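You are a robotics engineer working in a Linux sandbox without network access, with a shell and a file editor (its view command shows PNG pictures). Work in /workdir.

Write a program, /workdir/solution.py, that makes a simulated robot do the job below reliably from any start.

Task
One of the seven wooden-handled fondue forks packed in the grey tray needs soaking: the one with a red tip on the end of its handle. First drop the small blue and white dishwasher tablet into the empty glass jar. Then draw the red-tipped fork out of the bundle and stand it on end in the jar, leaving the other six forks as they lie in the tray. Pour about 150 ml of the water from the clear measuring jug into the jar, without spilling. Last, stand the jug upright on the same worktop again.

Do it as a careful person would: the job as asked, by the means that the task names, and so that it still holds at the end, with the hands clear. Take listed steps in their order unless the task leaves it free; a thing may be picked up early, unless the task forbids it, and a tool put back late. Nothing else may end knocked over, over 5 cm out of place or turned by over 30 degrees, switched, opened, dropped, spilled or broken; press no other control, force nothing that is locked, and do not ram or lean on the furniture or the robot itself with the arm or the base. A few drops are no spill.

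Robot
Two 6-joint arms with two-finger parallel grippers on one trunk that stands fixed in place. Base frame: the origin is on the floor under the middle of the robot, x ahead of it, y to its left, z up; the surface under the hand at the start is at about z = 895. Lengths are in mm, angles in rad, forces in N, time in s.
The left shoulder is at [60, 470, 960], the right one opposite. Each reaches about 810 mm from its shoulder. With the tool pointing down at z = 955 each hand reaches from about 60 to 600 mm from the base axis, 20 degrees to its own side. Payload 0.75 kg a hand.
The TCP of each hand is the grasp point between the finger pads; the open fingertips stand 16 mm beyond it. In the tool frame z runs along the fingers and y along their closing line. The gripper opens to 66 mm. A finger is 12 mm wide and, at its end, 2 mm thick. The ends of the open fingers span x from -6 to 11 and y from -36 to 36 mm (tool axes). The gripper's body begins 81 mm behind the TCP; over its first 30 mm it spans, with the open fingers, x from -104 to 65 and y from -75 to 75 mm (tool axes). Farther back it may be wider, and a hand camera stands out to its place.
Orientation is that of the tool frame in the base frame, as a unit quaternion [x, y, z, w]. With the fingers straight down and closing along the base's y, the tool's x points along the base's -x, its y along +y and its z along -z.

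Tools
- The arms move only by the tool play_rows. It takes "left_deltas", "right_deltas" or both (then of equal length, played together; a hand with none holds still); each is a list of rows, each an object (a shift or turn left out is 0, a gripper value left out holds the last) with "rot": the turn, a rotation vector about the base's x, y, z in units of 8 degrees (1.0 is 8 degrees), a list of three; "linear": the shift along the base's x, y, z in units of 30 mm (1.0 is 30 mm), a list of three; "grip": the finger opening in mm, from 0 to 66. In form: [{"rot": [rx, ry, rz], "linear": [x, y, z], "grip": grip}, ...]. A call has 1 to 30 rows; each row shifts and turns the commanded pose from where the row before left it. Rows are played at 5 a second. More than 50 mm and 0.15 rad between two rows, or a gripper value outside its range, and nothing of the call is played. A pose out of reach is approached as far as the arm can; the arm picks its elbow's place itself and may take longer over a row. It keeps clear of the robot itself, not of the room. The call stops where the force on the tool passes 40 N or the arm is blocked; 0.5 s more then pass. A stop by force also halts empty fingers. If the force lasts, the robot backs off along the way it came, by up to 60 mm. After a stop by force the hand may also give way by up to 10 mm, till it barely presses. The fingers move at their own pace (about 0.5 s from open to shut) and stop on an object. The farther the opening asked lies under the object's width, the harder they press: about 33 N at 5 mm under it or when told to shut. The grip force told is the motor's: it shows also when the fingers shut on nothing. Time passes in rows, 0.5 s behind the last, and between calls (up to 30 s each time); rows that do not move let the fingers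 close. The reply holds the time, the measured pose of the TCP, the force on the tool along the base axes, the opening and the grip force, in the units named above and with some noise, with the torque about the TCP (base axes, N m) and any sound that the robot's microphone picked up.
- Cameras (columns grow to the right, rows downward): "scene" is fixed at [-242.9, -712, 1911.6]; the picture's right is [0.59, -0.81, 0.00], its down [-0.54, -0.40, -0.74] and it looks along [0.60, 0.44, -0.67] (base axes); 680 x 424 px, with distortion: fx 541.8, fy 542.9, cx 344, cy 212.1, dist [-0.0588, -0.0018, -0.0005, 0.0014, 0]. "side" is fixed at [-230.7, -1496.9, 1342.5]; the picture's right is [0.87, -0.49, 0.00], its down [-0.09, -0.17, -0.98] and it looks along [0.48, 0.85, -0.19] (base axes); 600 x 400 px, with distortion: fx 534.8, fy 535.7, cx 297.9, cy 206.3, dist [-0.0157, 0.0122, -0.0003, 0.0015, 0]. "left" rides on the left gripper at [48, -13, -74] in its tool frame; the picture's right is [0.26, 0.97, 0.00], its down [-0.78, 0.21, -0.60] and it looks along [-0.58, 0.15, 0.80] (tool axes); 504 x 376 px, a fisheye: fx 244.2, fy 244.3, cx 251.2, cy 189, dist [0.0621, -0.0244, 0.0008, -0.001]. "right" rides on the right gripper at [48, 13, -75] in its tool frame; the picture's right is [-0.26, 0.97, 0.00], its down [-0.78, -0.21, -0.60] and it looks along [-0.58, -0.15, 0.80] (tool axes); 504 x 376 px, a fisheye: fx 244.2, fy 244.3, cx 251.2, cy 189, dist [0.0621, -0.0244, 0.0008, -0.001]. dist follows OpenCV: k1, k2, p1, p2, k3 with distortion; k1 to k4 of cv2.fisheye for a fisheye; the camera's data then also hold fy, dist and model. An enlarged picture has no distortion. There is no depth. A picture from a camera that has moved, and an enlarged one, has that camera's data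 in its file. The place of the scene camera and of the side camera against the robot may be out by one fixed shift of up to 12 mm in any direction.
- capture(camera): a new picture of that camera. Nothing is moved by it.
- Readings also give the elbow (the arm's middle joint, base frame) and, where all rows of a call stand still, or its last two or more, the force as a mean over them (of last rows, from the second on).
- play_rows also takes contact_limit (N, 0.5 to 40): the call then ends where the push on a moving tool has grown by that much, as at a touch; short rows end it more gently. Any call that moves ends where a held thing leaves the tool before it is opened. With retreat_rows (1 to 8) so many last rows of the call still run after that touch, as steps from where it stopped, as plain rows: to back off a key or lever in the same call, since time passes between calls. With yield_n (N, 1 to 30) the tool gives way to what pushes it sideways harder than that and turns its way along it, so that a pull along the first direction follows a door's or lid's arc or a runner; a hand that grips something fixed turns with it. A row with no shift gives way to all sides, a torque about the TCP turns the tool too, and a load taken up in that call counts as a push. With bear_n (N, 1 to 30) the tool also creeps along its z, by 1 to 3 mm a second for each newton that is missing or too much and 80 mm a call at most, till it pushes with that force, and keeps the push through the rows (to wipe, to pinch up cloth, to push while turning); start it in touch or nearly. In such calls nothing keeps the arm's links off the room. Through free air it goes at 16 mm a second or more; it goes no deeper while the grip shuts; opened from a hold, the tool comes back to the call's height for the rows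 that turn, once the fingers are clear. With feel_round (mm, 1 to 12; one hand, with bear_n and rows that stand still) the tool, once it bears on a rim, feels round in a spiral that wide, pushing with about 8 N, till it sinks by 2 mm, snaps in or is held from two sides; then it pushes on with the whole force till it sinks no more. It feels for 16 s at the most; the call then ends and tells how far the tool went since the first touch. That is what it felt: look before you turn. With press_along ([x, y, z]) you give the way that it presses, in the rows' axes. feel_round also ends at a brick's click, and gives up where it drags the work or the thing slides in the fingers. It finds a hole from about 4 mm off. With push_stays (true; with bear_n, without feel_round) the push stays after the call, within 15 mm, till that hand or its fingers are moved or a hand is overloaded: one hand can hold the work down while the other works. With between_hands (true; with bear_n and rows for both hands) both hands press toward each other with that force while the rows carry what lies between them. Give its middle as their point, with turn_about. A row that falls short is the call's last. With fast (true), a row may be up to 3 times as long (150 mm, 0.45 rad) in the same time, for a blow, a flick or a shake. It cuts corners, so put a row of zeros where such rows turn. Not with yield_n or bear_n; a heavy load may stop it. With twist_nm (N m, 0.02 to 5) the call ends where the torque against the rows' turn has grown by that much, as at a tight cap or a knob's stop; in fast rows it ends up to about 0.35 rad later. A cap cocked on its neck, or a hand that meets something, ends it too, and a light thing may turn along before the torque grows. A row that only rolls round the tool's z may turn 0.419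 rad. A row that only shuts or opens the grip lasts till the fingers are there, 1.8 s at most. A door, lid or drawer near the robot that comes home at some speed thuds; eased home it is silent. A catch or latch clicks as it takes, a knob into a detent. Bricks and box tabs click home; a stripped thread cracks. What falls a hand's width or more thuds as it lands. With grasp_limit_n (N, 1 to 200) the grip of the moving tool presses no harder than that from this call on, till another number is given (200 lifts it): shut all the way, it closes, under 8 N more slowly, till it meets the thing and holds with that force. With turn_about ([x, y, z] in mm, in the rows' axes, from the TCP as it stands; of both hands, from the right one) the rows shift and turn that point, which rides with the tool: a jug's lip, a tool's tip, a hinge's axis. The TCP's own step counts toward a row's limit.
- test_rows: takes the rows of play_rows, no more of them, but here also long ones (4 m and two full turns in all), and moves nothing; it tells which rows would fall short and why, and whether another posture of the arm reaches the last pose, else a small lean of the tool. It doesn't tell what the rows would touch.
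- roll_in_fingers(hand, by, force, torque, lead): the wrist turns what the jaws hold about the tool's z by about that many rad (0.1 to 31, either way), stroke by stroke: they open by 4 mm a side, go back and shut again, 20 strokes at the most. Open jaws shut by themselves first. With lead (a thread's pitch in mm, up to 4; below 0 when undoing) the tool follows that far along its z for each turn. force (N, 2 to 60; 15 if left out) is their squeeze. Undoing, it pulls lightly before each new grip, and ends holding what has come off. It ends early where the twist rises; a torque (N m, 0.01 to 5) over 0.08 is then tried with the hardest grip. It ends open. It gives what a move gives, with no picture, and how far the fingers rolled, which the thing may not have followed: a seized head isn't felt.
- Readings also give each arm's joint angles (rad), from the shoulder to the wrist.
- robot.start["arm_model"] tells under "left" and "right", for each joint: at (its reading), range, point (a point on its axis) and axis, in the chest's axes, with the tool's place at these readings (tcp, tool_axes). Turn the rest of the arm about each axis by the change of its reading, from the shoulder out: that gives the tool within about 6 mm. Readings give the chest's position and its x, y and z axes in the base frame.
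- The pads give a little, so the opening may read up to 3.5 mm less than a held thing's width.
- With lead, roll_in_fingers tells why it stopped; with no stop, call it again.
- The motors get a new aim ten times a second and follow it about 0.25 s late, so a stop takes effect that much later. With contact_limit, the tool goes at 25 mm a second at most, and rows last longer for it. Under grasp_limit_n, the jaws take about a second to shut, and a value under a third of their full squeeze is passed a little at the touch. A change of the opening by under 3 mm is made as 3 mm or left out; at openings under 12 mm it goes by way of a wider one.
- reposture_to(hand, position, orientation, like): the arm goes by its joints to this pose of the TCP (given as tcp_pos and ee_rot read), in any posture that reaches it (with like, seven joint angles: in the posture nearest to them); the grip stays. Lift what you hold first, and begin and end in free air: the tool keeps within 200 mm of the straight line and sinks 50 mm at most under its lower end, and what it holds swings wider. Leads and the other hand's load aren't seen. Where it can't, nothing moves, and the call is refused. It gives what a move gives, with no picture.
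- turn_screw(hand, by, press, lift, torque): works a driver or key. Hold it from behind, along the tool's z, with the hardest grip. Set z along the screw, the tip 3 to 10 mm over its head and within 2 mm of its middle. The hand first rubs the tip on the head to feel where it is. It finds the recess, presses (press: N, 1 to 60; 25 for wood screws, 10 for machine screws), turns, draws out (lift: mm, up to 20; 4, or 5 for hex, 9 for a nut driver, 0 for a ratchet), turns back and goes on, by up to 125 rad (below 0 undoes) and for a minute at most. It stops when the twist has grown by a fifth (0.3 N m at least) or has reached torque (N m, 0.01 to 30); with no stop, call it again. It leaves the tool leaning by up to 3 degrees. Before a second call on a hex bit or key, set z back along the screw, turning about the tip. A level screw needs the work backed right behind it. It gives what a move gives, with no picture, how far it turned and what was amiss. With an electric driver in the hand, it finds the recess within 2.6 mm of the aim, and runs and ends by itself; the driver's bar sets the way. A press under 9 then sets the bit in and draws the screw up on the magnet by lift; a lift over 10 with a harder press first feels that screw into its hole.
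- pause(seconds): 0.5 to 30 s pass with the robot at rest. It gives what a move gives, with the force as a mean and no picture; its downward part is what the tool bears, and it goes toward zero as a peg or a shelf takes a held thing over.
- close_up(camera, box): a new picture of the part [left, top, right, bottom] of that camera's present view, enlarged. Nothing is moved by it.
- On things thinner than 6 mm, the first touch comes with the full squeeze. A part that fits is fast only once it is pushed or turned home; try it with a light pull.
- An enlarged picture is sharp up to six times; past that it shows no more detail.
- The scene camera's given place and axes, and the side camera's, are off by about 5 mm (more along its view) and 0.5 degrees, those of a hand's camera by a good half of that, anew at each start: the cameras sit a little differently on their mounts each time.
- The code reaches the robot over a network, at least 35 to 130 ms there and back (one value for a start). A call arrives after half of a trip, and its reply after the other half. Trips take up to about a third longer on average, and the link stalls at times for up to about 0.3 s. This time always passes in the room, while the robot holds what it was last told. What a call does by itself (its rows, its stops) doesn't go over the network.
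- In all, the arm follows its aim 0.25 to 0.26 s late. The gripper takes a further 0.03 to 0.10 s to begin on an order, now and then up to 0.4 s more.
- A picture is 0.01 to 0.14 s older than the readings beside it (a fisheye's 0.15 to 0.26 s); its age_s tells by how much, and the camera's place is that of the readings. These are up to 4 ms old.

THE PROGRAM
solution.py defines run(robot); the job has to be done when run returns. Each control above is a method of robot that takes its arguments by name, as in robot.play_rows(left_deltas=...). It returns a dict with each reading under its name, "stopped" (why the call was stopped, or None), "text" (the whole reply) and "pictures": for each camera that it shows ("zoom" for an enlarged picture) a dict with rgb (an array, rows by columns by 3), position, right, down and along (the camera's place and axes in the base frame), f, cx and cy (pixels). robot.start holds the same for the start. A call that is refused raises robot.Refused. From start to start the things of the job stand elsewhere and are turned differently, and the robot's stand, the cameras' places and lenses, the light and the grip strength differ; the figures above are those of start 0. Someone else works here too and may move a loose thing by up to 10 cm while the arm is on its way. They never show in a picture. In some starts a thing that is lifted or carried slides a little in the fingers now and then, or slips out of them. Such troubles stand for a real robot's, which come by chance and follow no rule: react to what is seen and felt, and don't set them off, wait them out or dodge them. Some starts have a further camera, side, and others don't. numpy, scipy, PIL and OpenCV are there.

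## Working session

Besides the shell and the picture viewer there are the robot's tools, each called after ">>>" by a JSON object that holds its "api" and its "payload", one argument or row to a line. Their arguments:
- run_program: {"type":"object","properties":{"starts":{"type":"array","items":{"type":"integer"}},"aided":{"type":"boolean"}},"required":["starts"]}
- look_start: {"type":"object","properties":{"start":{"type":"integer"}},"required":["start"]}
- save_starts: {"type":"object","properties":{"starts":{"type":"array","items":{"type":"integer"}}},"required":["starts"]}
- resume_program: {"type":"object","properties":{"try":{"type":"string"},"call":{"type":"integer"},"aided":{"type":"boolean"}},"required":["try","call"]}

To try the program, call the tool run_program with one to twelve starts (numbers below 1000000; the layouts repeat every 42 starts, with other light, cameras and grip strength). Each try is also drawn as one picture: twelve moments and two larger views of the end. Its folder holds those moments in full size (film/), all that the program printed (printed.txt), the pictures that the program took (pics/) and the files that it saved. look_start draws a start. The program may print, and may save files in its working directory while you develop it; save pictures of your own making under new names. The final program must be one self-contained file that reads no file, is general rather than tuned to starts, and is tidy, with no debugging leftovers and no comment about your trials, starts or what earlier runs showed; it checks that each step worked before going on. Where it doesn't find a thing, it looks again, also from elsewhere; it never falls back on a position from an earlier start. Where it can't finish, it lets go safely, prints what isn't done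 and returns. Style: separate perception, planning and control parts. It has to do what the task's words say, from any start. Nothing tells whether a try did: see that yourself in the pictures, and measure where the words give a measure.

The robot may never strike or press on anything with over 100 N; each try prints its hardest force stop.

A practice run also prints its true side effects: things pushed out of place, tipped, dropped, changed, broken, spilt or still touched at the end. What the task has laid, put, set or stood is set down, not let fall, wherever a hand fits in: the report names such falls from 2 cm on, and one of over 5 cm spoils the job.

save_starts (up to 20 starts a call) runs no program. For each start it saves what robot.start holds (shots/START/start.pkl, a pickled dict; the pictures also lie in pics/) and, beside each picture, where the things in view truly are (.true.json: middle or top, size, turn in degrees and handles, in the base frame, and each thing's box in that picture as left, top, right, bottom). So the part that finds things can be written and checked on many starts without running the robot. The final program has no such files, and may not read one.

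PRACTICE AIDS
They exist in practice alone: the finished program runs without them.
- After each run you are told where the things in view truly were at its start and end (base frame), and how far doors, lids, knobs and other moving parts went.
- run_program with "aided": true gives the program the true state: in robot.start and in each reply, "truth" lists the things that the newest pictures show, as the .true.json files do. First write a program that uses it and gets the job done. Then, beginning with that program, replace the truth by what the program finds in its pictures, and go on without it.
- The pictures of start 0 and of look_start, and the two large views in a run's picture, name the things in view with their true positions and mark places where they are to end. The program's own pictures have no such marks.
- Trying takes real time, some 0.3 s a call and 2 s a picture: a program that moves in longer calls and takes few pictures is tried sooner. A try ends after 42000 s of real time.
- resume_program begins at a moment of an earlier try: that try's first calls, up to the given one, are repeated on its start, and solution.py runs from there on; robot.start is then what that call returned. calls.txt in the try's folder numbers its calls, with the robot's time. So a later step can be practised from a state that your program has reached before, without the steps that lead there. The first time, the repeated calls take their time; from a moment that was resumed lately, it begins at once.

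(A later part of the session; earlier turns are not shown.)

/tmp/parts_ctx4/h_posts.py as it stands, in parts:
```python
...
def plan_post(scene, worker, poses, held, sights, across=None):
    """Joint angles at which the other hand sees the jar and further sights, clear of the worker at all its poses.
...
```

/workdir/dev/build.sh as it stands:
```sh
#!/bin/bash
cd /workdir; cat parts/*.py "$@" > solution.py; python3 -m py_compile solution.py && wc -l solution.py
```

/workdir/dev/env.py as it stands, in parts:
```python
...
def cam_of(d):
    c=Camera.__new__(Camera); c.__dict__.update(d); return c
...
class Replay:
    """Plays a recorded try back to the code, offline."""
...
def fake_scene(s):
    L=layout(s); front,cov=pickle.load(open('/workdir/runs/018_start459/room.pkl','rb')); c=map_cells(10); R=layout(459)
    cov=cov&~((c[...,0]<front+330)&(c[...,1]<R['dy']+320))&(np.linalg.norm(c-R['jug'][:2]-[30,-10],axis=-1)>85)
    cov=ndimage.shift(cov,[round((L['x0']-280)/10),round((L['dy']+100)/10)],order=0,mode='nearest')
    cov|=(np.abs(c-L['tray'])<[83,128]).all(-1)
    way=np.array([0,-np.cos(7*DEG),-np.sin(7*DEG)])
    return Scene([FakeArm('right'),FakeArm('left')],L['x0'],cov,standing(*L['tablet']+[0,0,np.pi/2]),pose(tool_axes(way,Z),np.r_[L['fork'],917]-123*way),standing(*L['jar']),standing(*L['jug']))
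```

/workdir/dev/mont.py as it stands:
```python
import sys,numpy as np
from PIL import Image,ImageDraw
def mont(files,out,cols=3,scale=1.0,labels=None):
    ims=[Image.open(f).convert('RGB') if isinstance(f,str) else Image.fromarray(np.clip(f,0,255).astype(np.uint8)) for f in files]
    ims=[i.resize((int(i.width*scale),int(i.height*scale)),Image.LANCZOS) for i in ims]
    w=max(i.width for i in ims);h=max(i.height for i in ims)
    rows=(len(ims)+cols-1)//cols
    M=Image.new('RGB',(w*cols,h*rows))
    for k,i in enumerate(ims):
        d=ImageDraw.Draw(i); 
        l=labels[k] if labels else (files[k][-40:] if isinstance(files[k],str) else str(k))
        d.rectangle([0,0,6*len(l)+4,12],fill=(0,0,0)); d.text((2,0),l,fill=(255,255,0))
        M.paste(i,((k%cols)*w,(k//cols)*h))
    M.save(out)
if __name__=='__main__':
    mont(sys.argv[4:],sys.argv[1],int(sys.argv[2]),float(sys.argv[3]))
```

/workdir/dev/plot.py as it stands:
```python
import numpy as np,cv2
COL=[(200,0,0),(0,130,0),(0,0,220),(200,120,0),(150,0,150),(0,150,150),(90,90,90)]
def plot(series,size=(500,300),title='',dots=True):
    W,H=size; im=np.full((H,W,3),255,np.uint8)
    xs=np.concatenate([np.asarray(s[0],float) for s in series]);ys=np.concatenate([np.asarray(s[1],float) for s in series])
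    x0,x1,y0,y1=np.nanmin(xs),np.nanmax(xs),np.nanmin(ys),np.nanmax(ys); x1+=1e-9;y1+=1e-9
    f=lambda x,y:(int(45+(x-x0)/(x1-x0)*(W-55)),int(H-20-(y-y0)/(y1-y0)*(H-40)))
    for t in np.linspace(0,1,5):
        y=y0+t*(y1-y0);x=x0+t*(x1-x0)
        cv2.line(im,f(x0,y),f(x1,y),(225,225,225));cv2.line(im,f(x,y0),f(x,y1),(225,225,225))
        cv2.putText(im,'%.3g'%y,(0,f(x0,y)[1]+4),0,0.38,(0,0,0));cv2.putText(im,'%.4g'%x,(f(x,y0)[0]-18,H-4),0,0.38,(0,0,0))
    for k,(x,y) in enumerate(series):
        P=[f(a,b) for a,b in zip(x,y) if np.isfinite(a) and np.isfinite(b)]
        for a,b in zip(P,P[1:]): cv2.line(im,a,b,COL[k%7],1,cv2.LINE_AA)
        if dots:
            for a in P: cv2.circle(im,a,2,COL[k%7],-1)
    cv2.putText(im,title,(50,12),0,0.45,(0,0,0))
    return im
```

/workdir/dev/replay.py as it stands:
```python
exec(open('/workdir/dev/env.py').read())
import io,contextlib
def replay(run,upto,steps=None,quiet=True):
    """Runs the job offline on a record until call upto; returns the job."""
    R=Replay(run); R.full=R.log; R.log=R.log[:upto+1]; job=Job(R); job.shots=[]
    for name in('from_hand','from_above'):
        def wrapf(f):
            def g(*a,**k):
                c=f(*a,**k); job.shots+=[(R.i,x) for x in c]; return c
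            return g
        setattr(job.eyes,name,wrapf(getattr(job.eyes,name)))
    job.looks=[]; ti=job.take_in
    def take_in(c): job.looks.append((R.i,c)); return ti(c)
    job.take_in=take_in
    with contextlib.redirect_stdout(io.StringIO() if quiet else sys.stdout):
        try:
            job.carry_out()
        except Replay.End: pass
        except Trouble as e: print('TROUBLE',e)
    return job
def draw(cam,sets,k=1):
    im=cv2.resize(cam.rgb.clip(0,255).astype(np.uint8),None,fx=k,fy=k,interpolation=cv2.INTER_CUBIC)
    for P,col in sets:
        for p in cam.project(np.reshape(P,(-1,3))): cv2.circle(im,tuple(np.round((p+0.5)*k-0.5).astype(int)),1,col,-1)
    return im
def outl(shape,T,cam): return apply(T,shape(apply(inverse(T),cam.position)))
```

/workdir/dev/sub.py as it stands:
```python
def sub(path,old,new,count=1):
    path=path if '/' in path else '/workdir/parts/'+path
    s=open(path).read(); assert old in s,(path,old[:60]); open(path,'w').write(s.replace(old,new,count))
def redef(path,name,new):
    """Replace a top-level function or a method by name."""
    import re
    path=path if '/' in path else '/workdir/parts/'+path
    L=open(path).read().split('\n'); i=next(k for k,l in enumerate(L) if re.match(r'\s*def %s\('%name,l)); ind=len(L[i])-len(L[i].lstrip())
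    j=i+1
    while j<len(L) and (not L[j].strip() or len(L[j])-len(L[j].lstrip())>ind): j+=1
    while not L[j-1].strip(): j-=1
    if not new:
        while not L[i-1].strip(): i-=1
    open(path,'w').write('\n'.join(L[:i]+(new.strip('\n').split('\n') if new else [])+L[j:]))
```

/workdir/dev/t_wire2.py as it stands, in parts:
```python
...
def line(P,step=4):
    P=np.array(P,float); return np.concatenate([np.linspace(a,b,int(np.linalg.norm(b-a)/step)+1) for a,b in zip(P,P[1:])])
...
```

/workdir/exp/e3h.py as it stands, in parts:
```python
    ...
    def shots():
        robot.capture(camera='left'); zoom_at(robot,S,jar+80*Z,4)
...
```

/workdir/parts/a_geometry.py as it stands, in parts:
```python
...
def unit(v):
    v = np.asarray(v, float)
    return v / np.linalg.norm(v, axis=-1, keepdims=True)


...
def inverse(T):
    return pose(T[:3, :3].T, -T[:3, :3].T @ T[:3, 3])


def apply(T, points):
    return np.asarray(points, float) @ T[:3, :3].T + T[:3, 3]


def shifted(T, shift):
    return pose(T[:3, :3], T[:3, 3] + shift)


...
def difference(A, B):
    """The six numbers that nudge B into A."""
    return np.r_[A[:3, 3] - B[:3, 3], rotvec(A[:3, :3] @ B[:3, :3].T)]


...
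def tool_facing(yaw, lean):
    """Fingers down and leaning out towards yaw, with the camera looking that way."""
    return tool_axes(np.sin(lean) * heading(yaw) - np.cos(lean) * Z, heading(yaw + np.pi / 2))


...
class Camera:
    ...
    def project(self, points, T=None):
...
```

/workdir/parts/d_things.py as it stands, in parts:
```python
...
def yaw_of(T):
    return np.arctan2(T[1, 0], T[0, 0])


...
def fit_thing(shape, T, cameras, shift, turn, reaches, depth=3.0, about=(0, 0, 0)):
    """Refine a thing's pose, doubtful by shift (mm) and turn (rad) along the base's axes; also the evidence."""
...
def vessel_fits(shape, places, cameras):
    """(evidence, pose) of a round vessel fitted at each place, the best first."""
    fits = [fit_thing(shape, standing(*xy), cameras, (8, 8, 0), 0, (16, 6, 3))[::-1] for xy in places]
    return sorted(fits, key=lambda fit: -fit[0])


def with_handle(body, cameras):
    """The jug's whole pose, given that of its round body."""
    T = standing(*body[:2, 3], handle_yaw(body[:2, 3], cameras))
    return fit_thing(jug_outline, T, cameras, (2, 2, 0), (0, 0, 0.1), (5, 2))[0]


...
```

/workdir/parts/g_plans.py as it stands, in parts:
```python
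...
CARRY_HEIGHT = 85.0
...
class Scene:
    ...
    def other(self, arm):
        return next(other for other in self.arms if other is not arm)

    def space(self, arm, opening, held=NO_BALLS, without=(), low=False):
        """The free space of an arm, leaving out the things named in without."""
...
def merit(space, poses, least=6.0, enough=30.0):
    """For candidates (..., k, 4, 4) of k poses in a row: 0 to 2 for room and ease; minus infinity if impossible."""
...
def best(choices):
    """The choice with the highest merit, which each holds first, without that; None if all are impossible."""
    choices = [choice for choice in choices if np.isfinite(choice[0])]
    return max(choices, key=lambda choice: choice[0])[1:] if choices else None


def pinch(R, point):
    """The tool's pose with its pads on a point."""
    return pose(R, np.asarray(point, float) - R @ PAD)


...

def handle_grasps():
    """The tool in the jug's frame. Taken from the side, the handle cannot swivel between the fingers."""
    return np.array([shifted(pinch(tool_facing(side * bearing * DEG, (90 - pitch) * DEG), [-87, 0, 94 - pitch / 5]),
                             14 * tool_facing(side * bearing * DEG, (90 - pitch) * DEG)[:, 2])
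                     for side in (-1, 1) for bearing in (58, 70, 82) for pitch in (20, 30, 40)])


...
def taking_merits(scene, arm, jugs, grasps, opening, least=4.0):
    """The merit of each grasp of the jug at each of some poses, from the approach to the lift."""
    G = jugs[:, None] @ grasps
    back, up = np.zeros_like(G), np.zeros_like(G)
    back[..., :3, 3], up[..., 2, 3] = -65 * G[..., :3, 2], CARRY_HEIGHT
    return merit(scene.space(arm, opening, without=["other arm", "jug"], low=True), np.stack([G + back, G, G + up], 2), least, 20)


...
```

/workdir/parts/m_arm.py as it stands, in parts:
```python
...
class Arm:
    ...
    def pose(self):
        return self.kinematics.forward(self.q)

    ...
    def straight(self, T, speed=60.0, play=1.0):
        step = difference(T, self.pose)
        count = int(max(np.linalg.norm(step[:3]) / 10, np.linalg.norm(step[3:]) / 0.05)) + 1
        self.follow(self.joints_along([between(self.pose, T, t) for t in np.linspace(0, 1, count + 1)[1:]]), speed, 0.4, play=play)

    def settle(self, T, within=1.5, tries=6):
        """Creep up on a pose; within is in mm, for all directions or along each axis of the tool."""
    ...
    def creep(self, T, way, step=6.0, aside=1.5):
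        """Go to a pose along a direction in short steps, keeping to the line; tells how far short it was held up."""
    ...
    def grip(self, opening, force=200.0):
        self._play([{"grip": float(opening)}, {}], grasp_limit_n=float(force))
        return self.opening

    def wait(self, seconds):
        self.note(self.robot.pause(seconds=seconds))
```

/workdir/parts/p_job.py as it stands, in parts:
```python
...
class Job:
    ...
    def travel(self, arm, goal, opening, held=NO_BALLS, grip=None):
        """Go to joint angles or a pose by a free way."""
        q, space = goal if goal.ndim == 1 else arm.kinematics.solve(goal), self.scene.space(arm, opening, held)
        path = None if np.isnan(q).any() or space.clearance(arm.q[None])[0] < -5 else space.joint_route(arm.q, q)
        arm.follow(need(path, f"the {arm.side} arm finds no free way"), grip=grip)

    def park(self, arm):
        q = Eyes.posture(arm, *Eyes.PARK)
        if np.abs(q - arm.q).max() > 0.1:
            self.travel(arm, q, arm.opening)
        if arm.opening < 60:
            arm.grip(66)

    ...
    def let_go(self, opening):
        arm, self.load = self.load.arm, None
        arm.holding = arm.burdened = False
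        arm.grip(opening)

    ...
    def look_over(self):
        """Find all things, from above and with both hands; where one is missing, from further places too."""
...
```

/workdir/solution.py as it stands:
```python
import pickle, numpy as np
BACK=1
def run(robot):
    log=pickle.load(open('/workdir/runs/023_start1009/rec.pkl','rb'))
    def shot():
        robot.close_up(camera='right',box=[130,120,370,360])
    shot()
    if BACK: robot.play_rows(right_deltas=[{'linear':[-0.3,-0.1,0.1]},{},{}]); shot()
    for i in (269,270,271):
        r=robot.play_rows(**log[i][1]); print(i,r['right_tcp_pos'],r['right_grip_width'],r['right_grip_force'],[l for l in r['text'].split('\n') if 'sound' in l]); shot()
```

View /workdir/out/m.png

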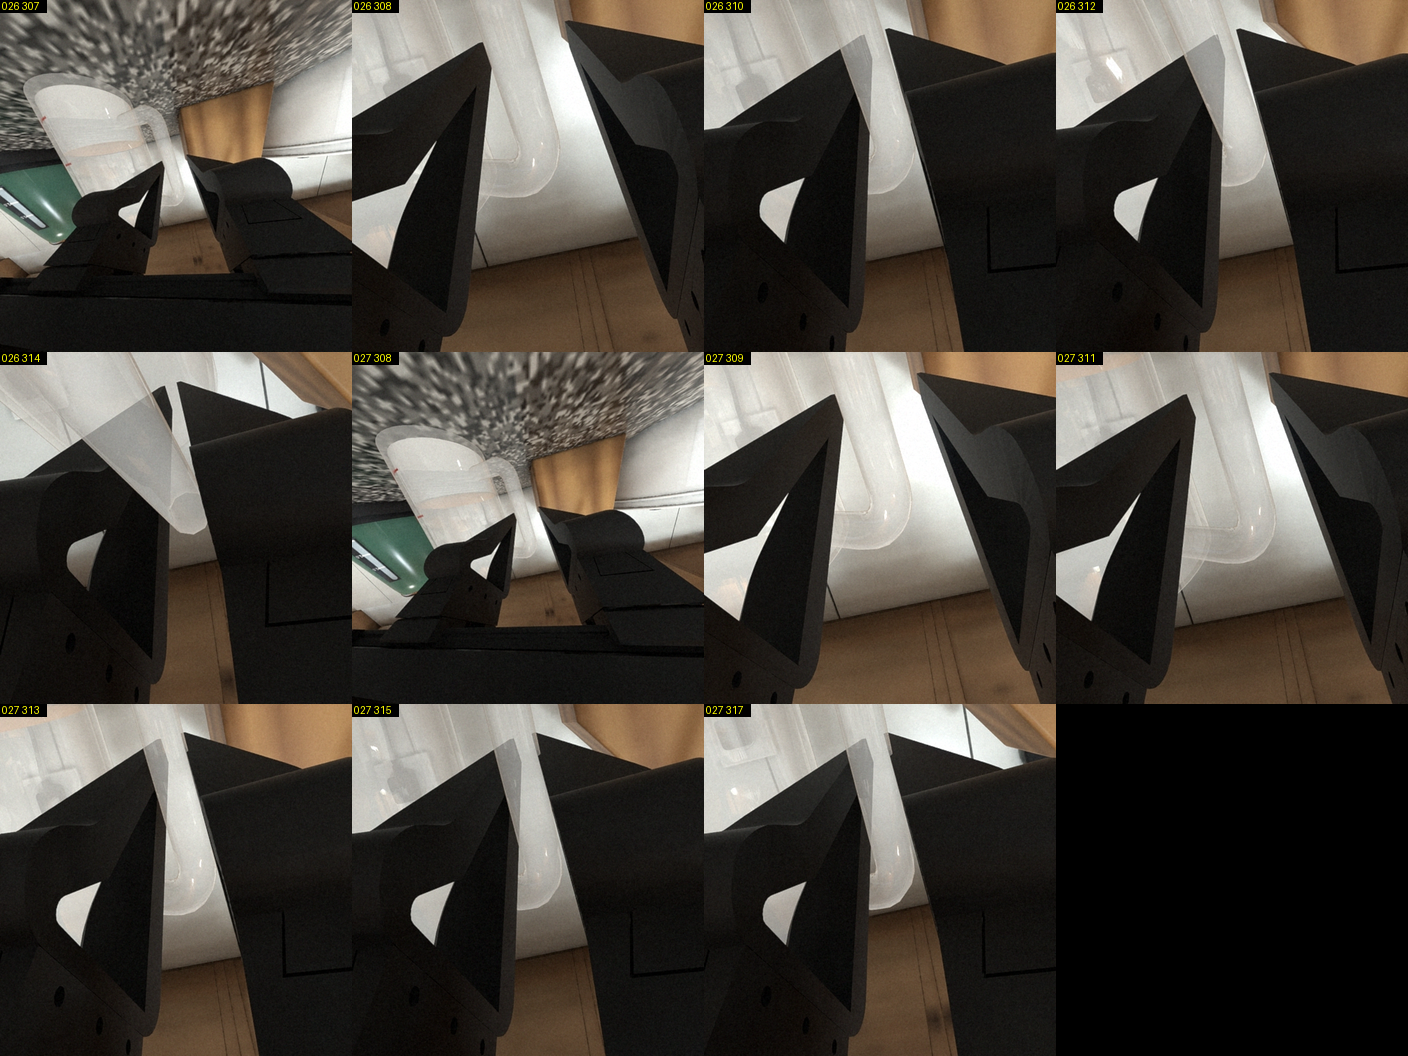

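```bash
cd /workdir; export OMP_NUM_THREADS=1; ls -la --time-style=full-iso runs/023_start*/printed.txt runs/023_start*/solution.py runs/022_start*/printed.txt| cut -c30-; ls -d runs/02[234]*/rec.pkl; cat > dev/t1.py <<'E'
exec(open('/workdir/dev/env.py').read())
# replay with the solution of that run, collecting take_jug shots
import io,contextlib,runpy
def old_replay(run,upto=9999):
    src=open(f'/workdir/runs/{run}/solution.py').read().split('import pickle as _pickle')[0]
    G={}; exec(compile(src,'old','exec'),G)
    R=Replay(run); R.log=R.log[:upto+1]; shots=[]
    fh=G['Eyes'].from_hand
    def from_hand(self,arm,*a,**k):
        c=fh(self,arm,*a,**k); fr=sys._getframe(1); job=fr.f_locals.get('self')
        shots.append(dict(i=R.i,fn=fr.f_code.co_name,cams=[x.__dict__.copy() for x in c],tool=arm.pose,side=arm.side,jug=getattr(getattr(job,'scene',None),'jug',None),jar=getattr(getattr(job,'scene',None),'jar',None),grasp=fr.f_locals.get('grasp'),worker=fr.f_locals['arm'].pose if 'arm' in fr.f_locals else None)); return c
    G['Eyes'].from_hand=from_hand
    fa=G['Eyes'].from_above
    def from_above(self,*a,**k):
        c=fa(self,*a,**k); shots.append(dict(i=R.i,fn='above',cams=[x.__dict__.copy() for x in c])); return c
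    G['Eyes'].from_above=from_above
    with contextlib.redirect_stdout(io.StringIO()):
        try: G['run'](R)
        except (Replay.End,Exception) as e: err=e
    return [s for s in shots if s['fn']!='tour']
if __name__=='__main__':
  for run in sys.argv[1:]:
    s=old_replay(run); pickle.dump(s,open(f'/workdir/runs/{run}/shots.pkl','wb')); print(run,[(x['i'],x['fn']) for x in s if 'jug' in x['fn']])
E
cp dev/t1.py dev/old_replay.py
(python3 dev/old_replay.py 023_start1008 023_start1009 022_start5 > /tmp/a.txt 2>&1 &  python3 dev/old_replay.py 023_start1010 022_start500 > /tmp/b.txt 2>&1; wait); cat /tmp/a.txt /tmp/b.txt
```

```text
02 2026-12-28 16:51:03.621073566 +0000 runs/022_start5/printed.txt
06 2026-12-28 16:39:23.885104990 +0000 runs/022_start500/printed.txt
10 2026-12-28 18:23:20.132824927 +0000 runs/023_start1008/printed.txt
17 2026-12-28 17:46:00.001670873 +0000 runs/023_start1008/solution.py
24 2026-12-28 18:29:55.896807154 +0000 runs/023_start1009/printed.txt
17 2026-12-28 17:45:59.865583008 +0000 runs/023_start1009/solution.py
29 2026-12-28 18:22:09.096828117 +0000 runs/023_start1010/printed.txt
17 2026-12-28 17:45:59.323257361 +0000 runs/023_start1010/solution.py
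73 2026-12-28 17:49:33.324915949 +0000 runs/023_start501/printed.txt
17 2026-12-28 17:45:58.571099784 +0000 runs/023_start501/solution.py
runs/022_start5/rec.pkl
runs/022_start500/rec.pkl
runs/023_start1008/rec.pkl
runs/023_start1009/rec.pkl
runs/023_start1010/rec.pkl
runs/023_start501/rec.pkl
runs/024_start3/rec.pkl
023_start1008 [(273, 'take_jug'), (281, 'take_jug'), (291, 'take_jug')]
023_start1009 [(189, 'take_jug'), (196, 'take_jug'), (202, 'take_jug'), (254, 'take_jug'), (261, 'take_jug'), (268, 'take_jug'), (282, 'grasp_of_jug'), (291, 'grasp_of_jug'), (301, 'grasp_of_jug'), (312, 'grasp_of_jug')]
022_start5 [(161, 'look_at_jug'), (168, 'look_at_jug'), (175, 'look_at_jug'), (183, 'grasp_of_jug'), (196, 'grasp_of_jug'), (199, 'grasp_of_jug'), (204, 'grasp_of_jug'), (207, 'grasp_of_jug'), (214, 'grasp_of_jug'), (217, 'grasp_of_jug'), (226, 'grasp_of_jug'), (239, 'grasp_of_jug'), (247, 'grasp_of_jug'), (262, 'grasp_of_jug'), (271, 'look_at_jug')]
023_start1010 [(185, 'take_jug'), (192, 'take_jug'), (198, 'take_jug'), (258, 'take_jug'), (266, 'take_jug'), (272, 'take_jug'), (287, 'grasp_of_jug'), (293, 'grasp_of_jug'), (299, 'grasp_of_jug'), (309, 'grasp_of_jug')]
022_start500 [(230, 'look_at_jug'), (237, 'look_at_jug'), (245, 'look_at_jug'), (253, 'grasp_of_jug'), (259, 'grasp_of_jug'), (271, 'grasp_of_jug'), (280, 'look_at_jug'), (287, 'look_at_jug'), (295, 'look_at_jug'), (301, 'look_at_jug'), (309, 'grasp_of_jug'), (323, 'grasp_of_jug'), (326, 'grasp_of_jug'), (331, 'grasp_of_jug'), (334, 'grasp_of_jug'), (339, 'grasp_of_jug'), (342, 'grasp_of_jug'), (352, 'grasp_of_jug'), (365, 'grasp_of_jug'), (373, 'grasp_of_jug'), (387, 'grasp_of_jug'), (397, 'look_at_jug')]
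```

```bash
cd /workdir; export OMP_NUM_THREADS=1; cat > dev/t1.py <<'E'
exec(open('/workdir/dev/replay.py').read())
ims=[];lab=[]
for run in ['023_start1008','023_start1009','023_start1010','022_start5','022_start500']:
    for s in pickle.load(open(f'/workdir/runs/{run}/shots.pkl','rb')):
        if s['fn'] not in('take_jug','look_at_jug'): continue
        cams=[cam_of(d) for d in s['cams']]; J=s['jug']; tool=s['tool']
        out='%s %3d'%(run[4:],s['i']); fits=[]
        for sh,tu in (((4,4,0),(0,0,0.08)),((4,4,4),(0.015,0.015,0.08))):
            T,e=fit_thing(jug_outline,J,cams,sh,tu,(8,4,2)); fits.append(T)
            out+=' | %.2f d%s bar %s'%(e,(difference(T,J)*[1,1,1,57,57,57]).round(1),apply(inverse(tool)@T,[-87,0,85]).round(1))
        print(out)
        if s['i'] in(254,261,268,258,266,272) and '023' in run:
            c=cams[0]; ims.append(draw(c,[(outl(jug_outline,fits[0],c),(255,0,0)),(outl(jug_outline,fits[1],c),(0,255,0))],2)[:560]); lab.append(out[:14])
mont(ims,'out/m.png',3,0.6,lab)
E
python3 dev/t1.py
```

```text
start1008 273 | 1.10 d[2.2 0.3 0.  0.  0.  0.8] bar [-34.9  77.7 144.6] | 1.10 d[1.1 0.3 0.6 0.1 0.3 0.7] bar [-34.6  77.5 144.1]
start1008 281 | 0.95 d[-1.5  0.2  0.   0.   0.  -0.5] bar [-26.1  81.2 110.9] | 1.01 d[-1.8 -0.   1.5 -0.2  0.3 -0.4] bar [-26.7  81.4 110.1]
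start1008 291 | 0.90 d[-0.2 -0.1  0.   0.   0.   0.6] bar [-28.8  83.6  79.4] | 1.02 d[-0.2 -0.2  1.7 -0.1 -0.   0.1] bar [-30.1  82.9  78.2]
start1009 189 | 1.26 d[1.3 0.8 0.  0.  0.  0.5] bar [-28.4 -14.6 143.1] | 1.27 d[-0.   0.9  0.9  0.1  0.2  0.5] bar [-28.4 -14.1 141.9]
start1009 196 | 1.24 d[-0.2 -0.1  0.   0.   0.  -0.8] bar [-28.3  -9.9 109.9] | 1.27 d[-1.3  0.2  0.6  0.3  0.3 -0.9] bar [-28.4  -9.8 109. ]
start1009 202 | 1.02 d[-1.1 -0.1  0.   0.   0.   0.2] bar [-25.7  -7.7  79.4] | 1.06 d[-1.5  0.3  0.6  0.3  0.1  0.3] bar [-26.1  -7.6  78.5]
start1009 254 | 0.87 d[ 1.1 -2.5  0.   0.   0.  -2.4] bar [-2.   3.2 65.9] | 0.95 d[ 7.5 -4.5  4.1 -1.2 -4.  -2.4] bar [-1.5  2.9 66.7]
start1009 261 | 0.78 d[-0.7 -0.5  0.   0.   0.  -3.2] bar [ 6.6  1.1 30.7] | 0.81 d[ 2.9 -1.4 -3.9  1.9  0.3 -3.9] bar [ 6.3 -2.8 35.1]
start1009 268 | 0.77 d[ 1.7 -3.   0.   0.   0.   0.9] bar [ 8.4 -2.5 -4.3] | 0.81 d[ 0.4  0.  -2.1  2.   0.6  1.1] bar [ 7.7 -2.5 -5.2]
start1010 185 | 1.10 d[0.2 0.3 0.  0.  0.  0. ] bar [-32.3 -94.6 146. ] | 1.14 d[-0.7  0.7  1.3  0.3  0.5  0. ] bar [-32.6 -94.5 145.4]
start1010 192 | 0.99 d[-0.3 -0.1  0.   0.   0.   0.5] bar [-26.8 -82.5 109.6] | 1.02 d[-0.8  0.2  1.2  0.2  0.4  0.6] bar [-27.3 -82.5 109.2]
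start1010 198 | 0.88 d[ 0.3 -0.   0.   0.   0.   0.2] bar [-27.5 -85.   78.5] | 0.91 d[0.2 0.3 1.4 0.3 0.1 0.1] bar [-28.3 -85.1  77.4]
start1010 258 | 0.91 d[ 3.8 -3.8  0.   0.   0.   0.7] bar [-5.2 -3.3 60.8] | 1.00 d[-0.6 -4.4  4.9 -2.8 -0.9 -0.4] bar [-2.5 -1.8 56.5]
start1010 266 | 0.90 d[-1.8 -0.1  0.   0.   0.  -0.8] bar [ 4.4  0.2 25.9] | 1.00 d[-2.2 -1.7  3.2 -3.2 -2.6 -1.3] bar [ 8.4  1.7 23.6]
start1010 272 | 0.85 d[-4.1  1.6  0.   0.   0.  -1.9] bar [ 4.5  1.1 -5.8] | 0.92 d[-2.7 -1.3  4.4 -3.  -1.3 -1. ] bar [ 6.2  1.8 -7.5]
start5 161 | 1.11 d[ 2.7  4.4  0.   0.   0.  -0.8] bar [-1.3 -2.  68.5] | 1.15 d[ 2.5  2.8  3.5  1.7 -2.8  0.7] bar [ 2.9 -1.1 62. ]
start5 168 | 1.00 d[-0.7 -0.7  0.   0.   0.   0.4] bar [ 6.3 -0.2 25. ] | 1.03 d[ 4.1 -0.3 -1.1 -0.4 -2.6 -0.6] bar [ 9.4 -0.1 30.1]
start5 175 | 0.88 d[ 2.1 -1.   0.   0.   0.  -3. ] bar [ 4.4 -1.5  0.9] | 1.07 d[ 5.5  2.3 -0.4  4.3 -3.8 -2.3] bar [11.2 -1.3 -0.4]
start5 271 | 1.16 d[ 4.1  3.4  0.   0.   0.  -1.5] bar [-12.9   1.   55.5] | 1.22 d[ 4.3  0.6  3.  -0.9 -1.6 -1. ] bar [-11.4   1.7  52.7]
start500 230 | 1.23 d[ 0.4 -0.2  0.   0.   0.  -0.4] bar [  -3.2 -111.2  135.1] | 1.23 d[-0.1  0.3  0.7  0.4  0.5 -0.4] bar [  -3.1 -111.4  135.3]
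start500 237 | 1.16 d[-0.5 -0.1  0.   0.   0.  -0. ] bar [ -12.  -113.2   94.7] | 1.20 d[-0.8  0.1  1.1  0.   0.2 -0.1] bar [ -12.4 -113.2   94. ]
start500 245 | 1.04 d[ 0.1 -0.   0.   0.   0.   0. ] bar [  -9.6 -115.1   63.5] | 1.06 d[-0.1  0.5  1.   0.3  0.  -0. ] bar [ -10.  -115.    62.9]
start500 280 | 1.11 d[ 0.7  0.7  0.   0.   0.  -0.3] bar [  -4.5 -113.6  128. ] | 1.12 d[ 0.8  0.8  0.7  0.3 -0.3 -0.3] bar [  -5.1 -113.4  126.7]
start500 287 | 0.95 d[ 0.5 -2.2  0.   0.   0.   6. ] bar [ 7.5  0.8 54. ] | 1.08 d[-0.5 -4.5  5.9 -2.1  1.1 10.5] bar [10.  -0.5 46.4]
start500 295 | 0.94 d[ 0.7  0.5  0.   0.   0.  -0.8] bar [ 3.8  1.  26.4] | 0.96 d[ 1.8  1.9  1.4  1.  -0.8  1.5] bar [ 3.7  0.3 21.7]
start500 301 | 1.01 d[ 1.  -0.9  0.   0.   0.  -2.5] bar [ 1.   1.  -0.7] | 1.06 d[-2.2 -0.3  5.2  2.5  3.4  2. ] bar [ 1.7  0.9 -4.6]
start500 397 | 0.97 d[-3.  -0.6  0.   0.   0.  -3.7] bar [-5.6  1.5 59.1] | 1.00 d[-2.9 -0.5  0.9 -0.4 -0.1 -2.9] bar [-4.9  1.4 57. ]
```

View /workdir/out/m.png

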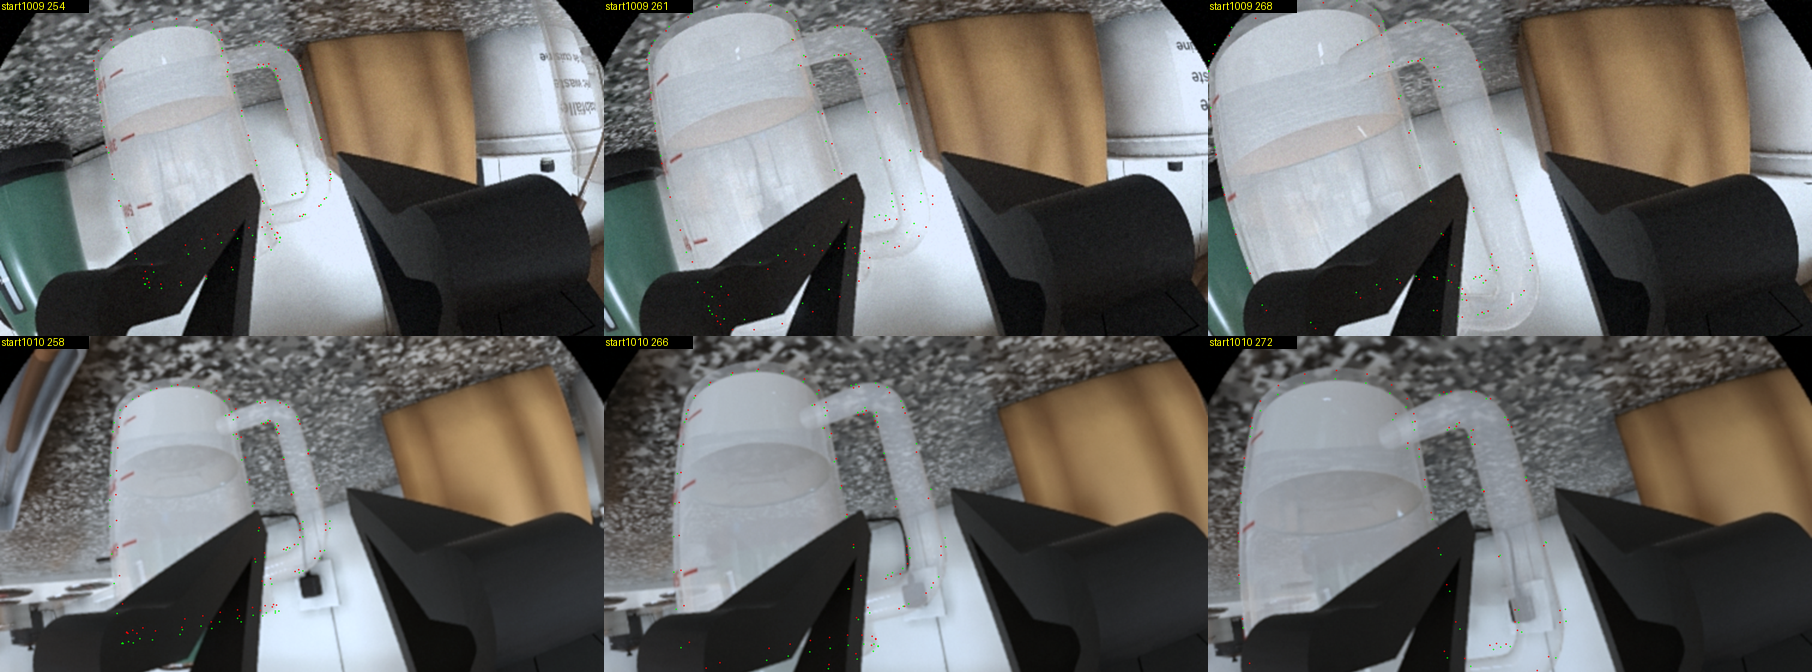

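```bash
cd /workdir; export OMP_NUM_THREADS=1; cat > dev/t1.py <<'E'
exec(open('/workdir/dev/replay.py').read())
ims=[];lab=[]
for run in ['023_start1009','023_start1010']:
    for s in pickle.load(open(f'/workdir/runs/{run}/shots.pkl','rb')):
        if s['fn']!='grasp_of_jug': continue
        cams=[cam_of(d) for d in s['cams']]; g=s['grasp']; J=s['worker']@inverse(g)
        T,e=fit_thing(jug_outline,J,cams,2.5,0.08,(10,5,2),about=g[:3,3])
        c=cams[-1]; im=c.rgb.clip(0,255).astype(np.uint8).copy()
        for a,b in c.project(outl(jug_outline,T,c)): cv2.line(im,tuple(np.round(a*16).astype(int)),tuple(np.round((a+(b-a)*0.5)*16).astype(int)),(255,0,0),1,cv2.LINE_AA,4)
        ims.append(im); lab.append('%s %d %.2f'%(run[-4:],s['i'],e)); print(im.shape)
mont(ims,'out/m.png',4,0.9,lab)
E
python3 dev/t1.py
```

```text
(504, 504, 3)
(504, 504, 3)
(504, 504, 3)
(504, 504, 3)
(504, 504, 3)
(504, 504, 3)
(504, 504, 3)
(504, 504, 3)
```

View /workdir/out/m.png

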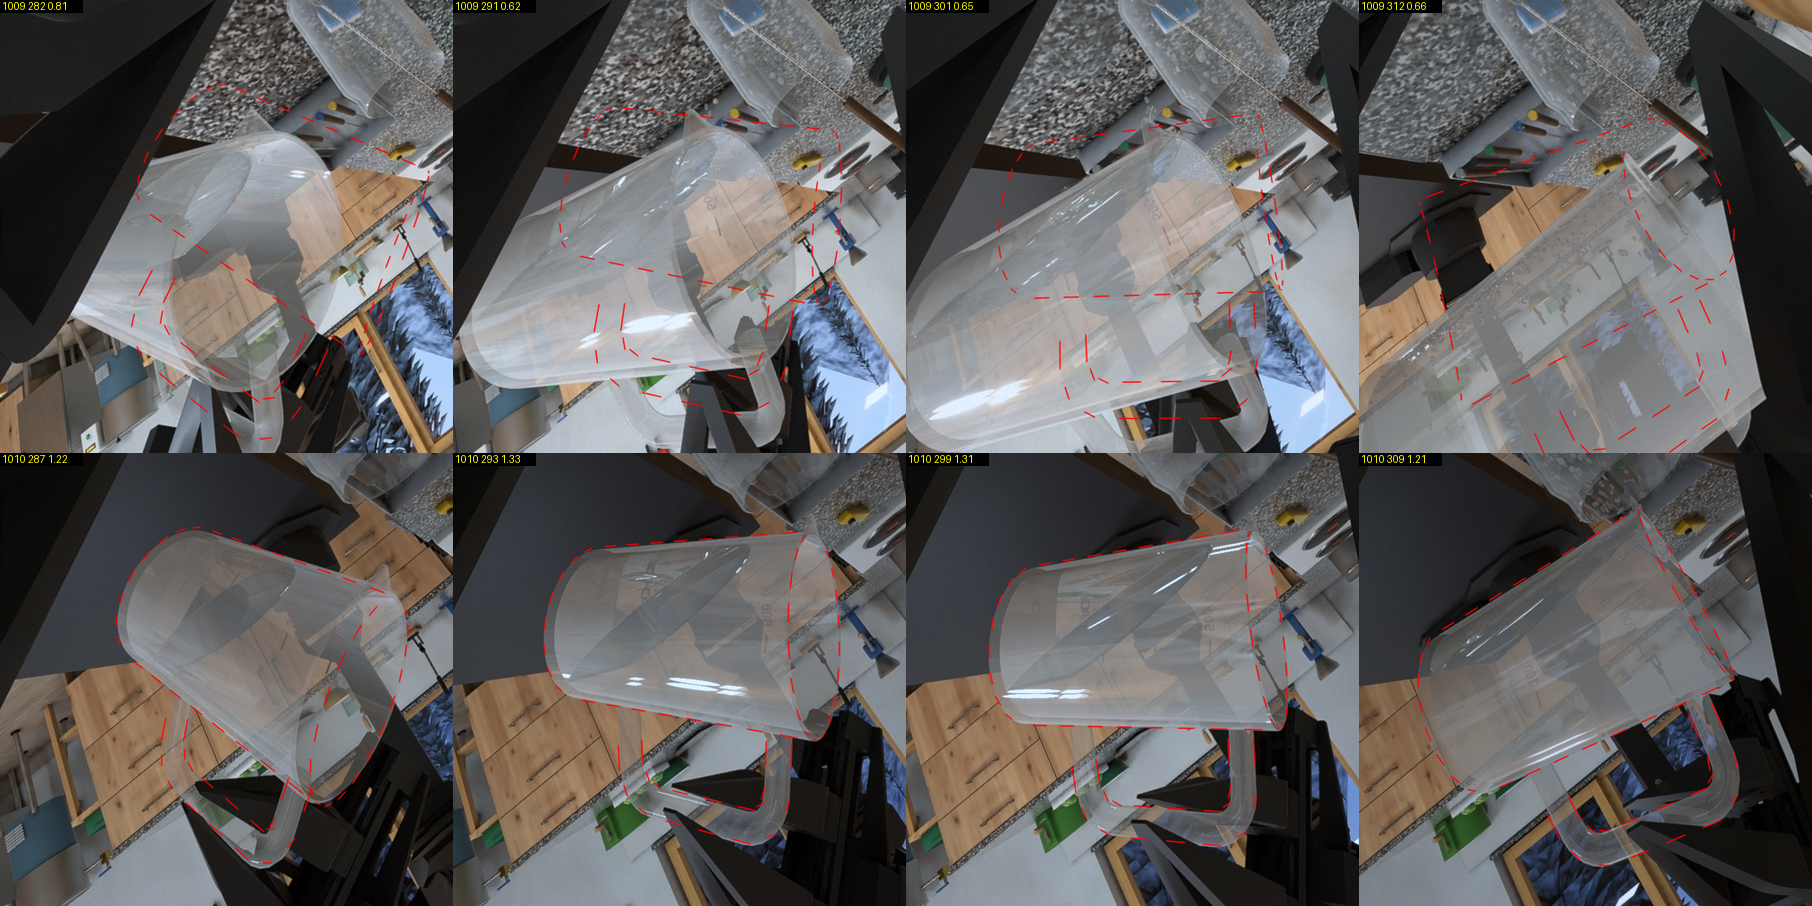

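```bash
cd /workdir; export OMP_NUM_THREADS=1; cat exp/e10.py; python3 - <<'E'
exec(open('dev/sub.py').read())
redef('g_plans.py','handle_grasps','''
def handle_grasp(bearing, pitch, height=80.0, depth=10.0):
    """The tool in the jug's frame, with the handle's bar some way behind the middle of its pads."""
    R = tool_facing(bearing, np.pi / 2 - pitch)
    return shifted(pinch(R, [-87, 0, height]), depth * R[:, 2])


def handle_grasps():
    """Taken from the side, the handle cannot swivel between the fingers."""
    return np.array([handle_grasp(side * bearing * DEG, pitch * DEG)
                     for side in (-1, 1) for bearing in (58, 70, 82) for pitch in (20, 30, 40)])


def withdrawn(T, distance):
    """The tool on its way out of a grasp of the jug; flat fingers first leave the handle's loop on a level."""
    along, T = T[..., :3, 2], T.copy()
    first = np.where(along[..., 2:] > -0.72, unit(along * [1, 1, 0]), along)
    T[..., :3, 3] -= min(distance, 30) * first + max(distance - 30, 0) * along
    return T
''')
sub('g_plans.py','''    back, up = np.zeros_like(G), np.zeros_like(G)
    back[..., :3, 3], up[..., 2, 3] = -65 * G[..., :3, 2], CARRY_HEIGHT
    return merit(scene.space(arm, opening, without=["other arm", "jug"], low=True), np.stack([G + back, G, G + up], 2), least, 20)''',
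'''    poses = np.stack([withdrawn(G, 65), withdrawn(G, 30), G, pose(p=CARRY_HEIGHT * Z) @ G], 2)
    return merit(scene.space(arm, opening, without=["other arm", "jug"], low=True), poses, least, 20)''')
E
cat > dev/t1.py <<'E'
exec(open('/workdir/dev/env.py').read())
C=[(b,p) for b in (58,75,92,108) for p in (10,20,30,40)]
print(C)
for s in range(42):
    sc=fake_scene(s)
    m=np.max([taking_merits(sc,a,sc.jug[None],np.array([handle_grasp(side*b*DEG,p*DEG) for b,p in C]),30)[0] for a in sc.arms for side in(-1,1)],0)
    print(s,sc.jug[:2,3].round(),round(yaw_of(sc.jug)/DEG),''.join(('.' if not np.isfinite(x) else str(min(int(x*5),9)))+(' ' if k%4==3 else '') for k,x in enumerate(m)))
E
python3 dev/t1.py
```

```text
def run(robot):
    job=Job(robot); job.look_over(); sc=job.scene
    arm,g0,direction=plan_pour(sc,find_pourers(sc),1.0); print('grasp',g0[:3,3].round(),g0[:3,2].round(2))
    for extra in (-12,-6,0,6,12):
        g=backed(g0,-extra); J=sc.jug
        t=[t for t in robot.capture(camera='scene')['truth'] if t['name']=='measuring jug'][0]
        print('extra',extra,'err',(J[:2,3]-t['centre'][:2]+23.5*heading(t['yaw']*DEG)[:2]).round(1),round(yaw_of(J)/DEG-t['yaw'],1))
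        job.travel(arm,backed(J@g,65),30,grip=30); job.eyes.from_hand(arm,apply(J,[-30,0,70]),100)
        arm.creep(J@g,(J@g)[:3,2],12,2); job.eyes.from_hand(arm,apply(J,[-70,0,80]),60)
        try:
            job.pick_up(Load(arm,g,30,J,JUG_BALLS),2.6,14)
            job.eyes.from_hand(arm,apply(arm.pose@inverse(g),[-70,0,80]),60,trim=False)
            arm.wait(10); print('   later',arm.opening,'[%d]'%len(robot.log)); job.eyes.from_above(apply(arm.pose@inverse(g),[-20,0,70]),110)
            job.put_down()
        except Trouble as e: print(e); job.recover()
        job.look_over(); sc=job.scene
[(58, 10), (58, 20), (58, 30), (58, 40), (75, 10), (75, 20), (75, 30), (75, 40), (92, 10), (92, 20), (92, 30), (92, 40), (108, 10), (108, 20), (108, 30), (108, 40)]
0 [ 576. -169.] -165 .... .... .... .... 
1 [ 625. -237.] -118 .... .... .... 652. 
2 [ 577. -228.] -174 .... .... .... .... 
3 [ 485. -140.] -81 .... ..75 ..89 ..68 
4 [479.  13.] 160 .... 4... 998. 5.57 
5 [ 616. -188.] -9 ..68 ..99 9999 .676 
6 [ 528. -204.] -88 .... .... .699 ..68 
7 [ 593. -218.] -177 .... .... .... .... 
8 [536.  90.] 79 ..87 ..5. ..76 ..68 
9 [532. -45.] -22 ..99 .897 ..79 7899 
10 [ 518. -222.] 175 .... .... 9986 9999 
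11 [ 474. -151.] -95 ..66 ..66 ..89 ..89 
12 [ 596. -236.] -30 .... .467 8999 9999 
13 [ 565. -163.] -20 .... ..67 9999 9999 
14 [ 520. -174.] -92 .... .... .... ..66 
15 [ 559. -110.] -86 .... .... ..5. ..77 
16 [ 604. -200.] 32 ..89 ..89 .676 .... 
17 [ 576. -214.] 63 ..67 .699 .799 9999 
18 [ 662. -156.] -4 ..79 8899 7666 .... 
19 [488. -24.] -162 .... .... .... ..3. 
20 [ 519. -286.] -166 .... .... .... .... 
21 [ 580. -236.] 172 .... .... .... .... 
22 [ 527. -105.] -21 ...6 ...6 ..89 .799 
23 [ 625. -266.] -13 .788 8888 .... .... 
24 [533.  14.] -79 ..68 ..89 ..88 ..5. 
25 [ 466. -353.] 95 ..89 ..67 .... ..77 
26 [ 583. -220.] 13 ..89 6899 8899 .... 
27 [611. -75.] -14 ...6 9889 9998 .... 
28 [487. -73.] -118 .... .... .... ..74 
29 [635.  12.] 6 ..77 ..55 .... .... 
30 [ 547. -225.] 6 9999 9999 9999 .... 
31 [534.  35.] 12 ..69 6798 987. .... 
32 [483. -67.] -100 .... .... .... ..4. 
33 [490. -61.] 103 85.6 6..6 ..89 ..89 
34 [ 520. -122.] 180 .... .... .... .... 
35 [504. -21.] 69 ..89 ..89 ..89 ..5. 
36 [ 530. -157.] 86 .... 9767 7999 ..99 
37 [567. -23.] 7 ..69 ..89 7887 6... 
38 [ 482. -114.] 152 .... 9999 9999 7657 
39 [ 606. -185.] -2 ..89 .699 9999 ..77 
40 [ 471. -105.] 168 .... .675 9999 9999 
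41 [ 481. -179.] 100 9877 .... 9877 .699 
```

```bash
cd /workdir; cat > exp/e13.py <<'E'

def run(robot):
    job=Job(robot); job.look_over(); sc=job.scene
    k=0 if robot.start['pictures']['scene']['rgb'] is None else 0
    x=sc.jug[0,3]; y=sc.jug[1,3]
    if y>-100: C=[(58,30,d) for d in (3,9,15,22)]+[(92,30,d) for d in (-3,3,9)]      # layout 9
    elif x<565: C=[(75,30,d) for d in (-3,3,9,15,22)]+[(75,10,9),(75,40,9)]       # layout 30
    else: C=[(92,20,d) for d in (-3,3,9,15,22)]+[(70,20,6),(70,20,16)]   # layout 26
    for b,p,d in C:
        J=sc.jug
        o=best([(taking_merits(sc,a,J[None],g[None],30)[0,0],a,g) for a in sc.arms for g in [handle_grasp(s*b*DEG,p*DEG,80,d) for s in(-1,1)]])
        if o is None: print(b,p,d,'no'); continue
        arm,g=o; G=J@g; job.park(sc.other(arm))
        job.travel(arm,withdrawn(G,65),30,grip=30)
        jar=sc.jar; s2=copy.copy(sc); s2.jar=J; s2.jug=jar
        q=plan_post(s2,arm,np.array([G,shifted(G,30*Z)]),NO_BALLS,apply(J,JUG_HANDLE),None)
        w=sc.other(arm); job.travel(w,q,66)
        def look(T):
            cams=job.eyes.from_hand(w,apply(T,[-20,0,70]),105)[-1:]+job.eyes.from_above(apply(T,[-20,0,70]),110)
            return fit_thing(jug_outline,T,cams,3,0.1,(10,5,2),about=g[:3,3])
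        arm.settle(withdrawn(G,30),3); arm.creep(G,unit(G[:3,2]*[1,1,0]),10,2)
        T,e=look(J); job.eyes.from_hand(arm,apply(J,[-70,0,80]),60)
        H=inverse(arm.pose)@T; bar=H[:3,3]+H[:3,:3]@[-87,0,80]; t=(3.5-bar[0])/H[0,2]
        out='b%d p%d d%d [%d] e%.2f depth %.1f side %.1f h %.0f |'%(b,p,d,len(robot.log),e,9-(bar+t*H[:3,2])[2],bar[1],80+t)
        job.load=Load(arm,g,30,J,JUG_BALLS); arm.grip(0,200); out+=' %.1f/%.0fN'%(arm.opening,robot.last[arm.side+'_grip_force']); arm.burdened=True
        arm.straight(shifted(arm.pose,34*Z),30); H0=H
        for F in (200,22,17,13,10):
            arm.grip(0,F); arm.wait(1.5); T,e=look(arm.pose@H); H=inverse(arm.pose)@T
            r=Rotation.from_matrix(H[:3,:3]@H0[:3,:3].T).as_rotvec()/DEG
            out+=' %.1f:%s'%(arm.opening,','.join('%.0f'%v for v in r))+('?' if e<0.9 else '')
            if np.linalg.norm(r)>13: break
        arm.creep(G,-Z,7,8); job.let_go(30); arm.grip(30)
        arm.settle(G,3,3); arm.straight(withdrawn(G,30),40); arm.settle(withdrawn(G,65),8)
        cams=job.eyes.from_hand(w,apply(J,[-20,0,70]),105)[-1:]+job.eyes.from_above(apply(J,[-20,0,70]),110)
        T=with_handle(vessel_fits(jug_body_outline,[J[:2,3]],cams)[0][1],cams)
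        print(out,'| moved',(difference(T,J)[[0,1,5]]*[1,1,57]).round()); sc.jug=T
E
dev/build.sh exp/e13.py dev/rec.py
```

```text
2199 solution.py
```

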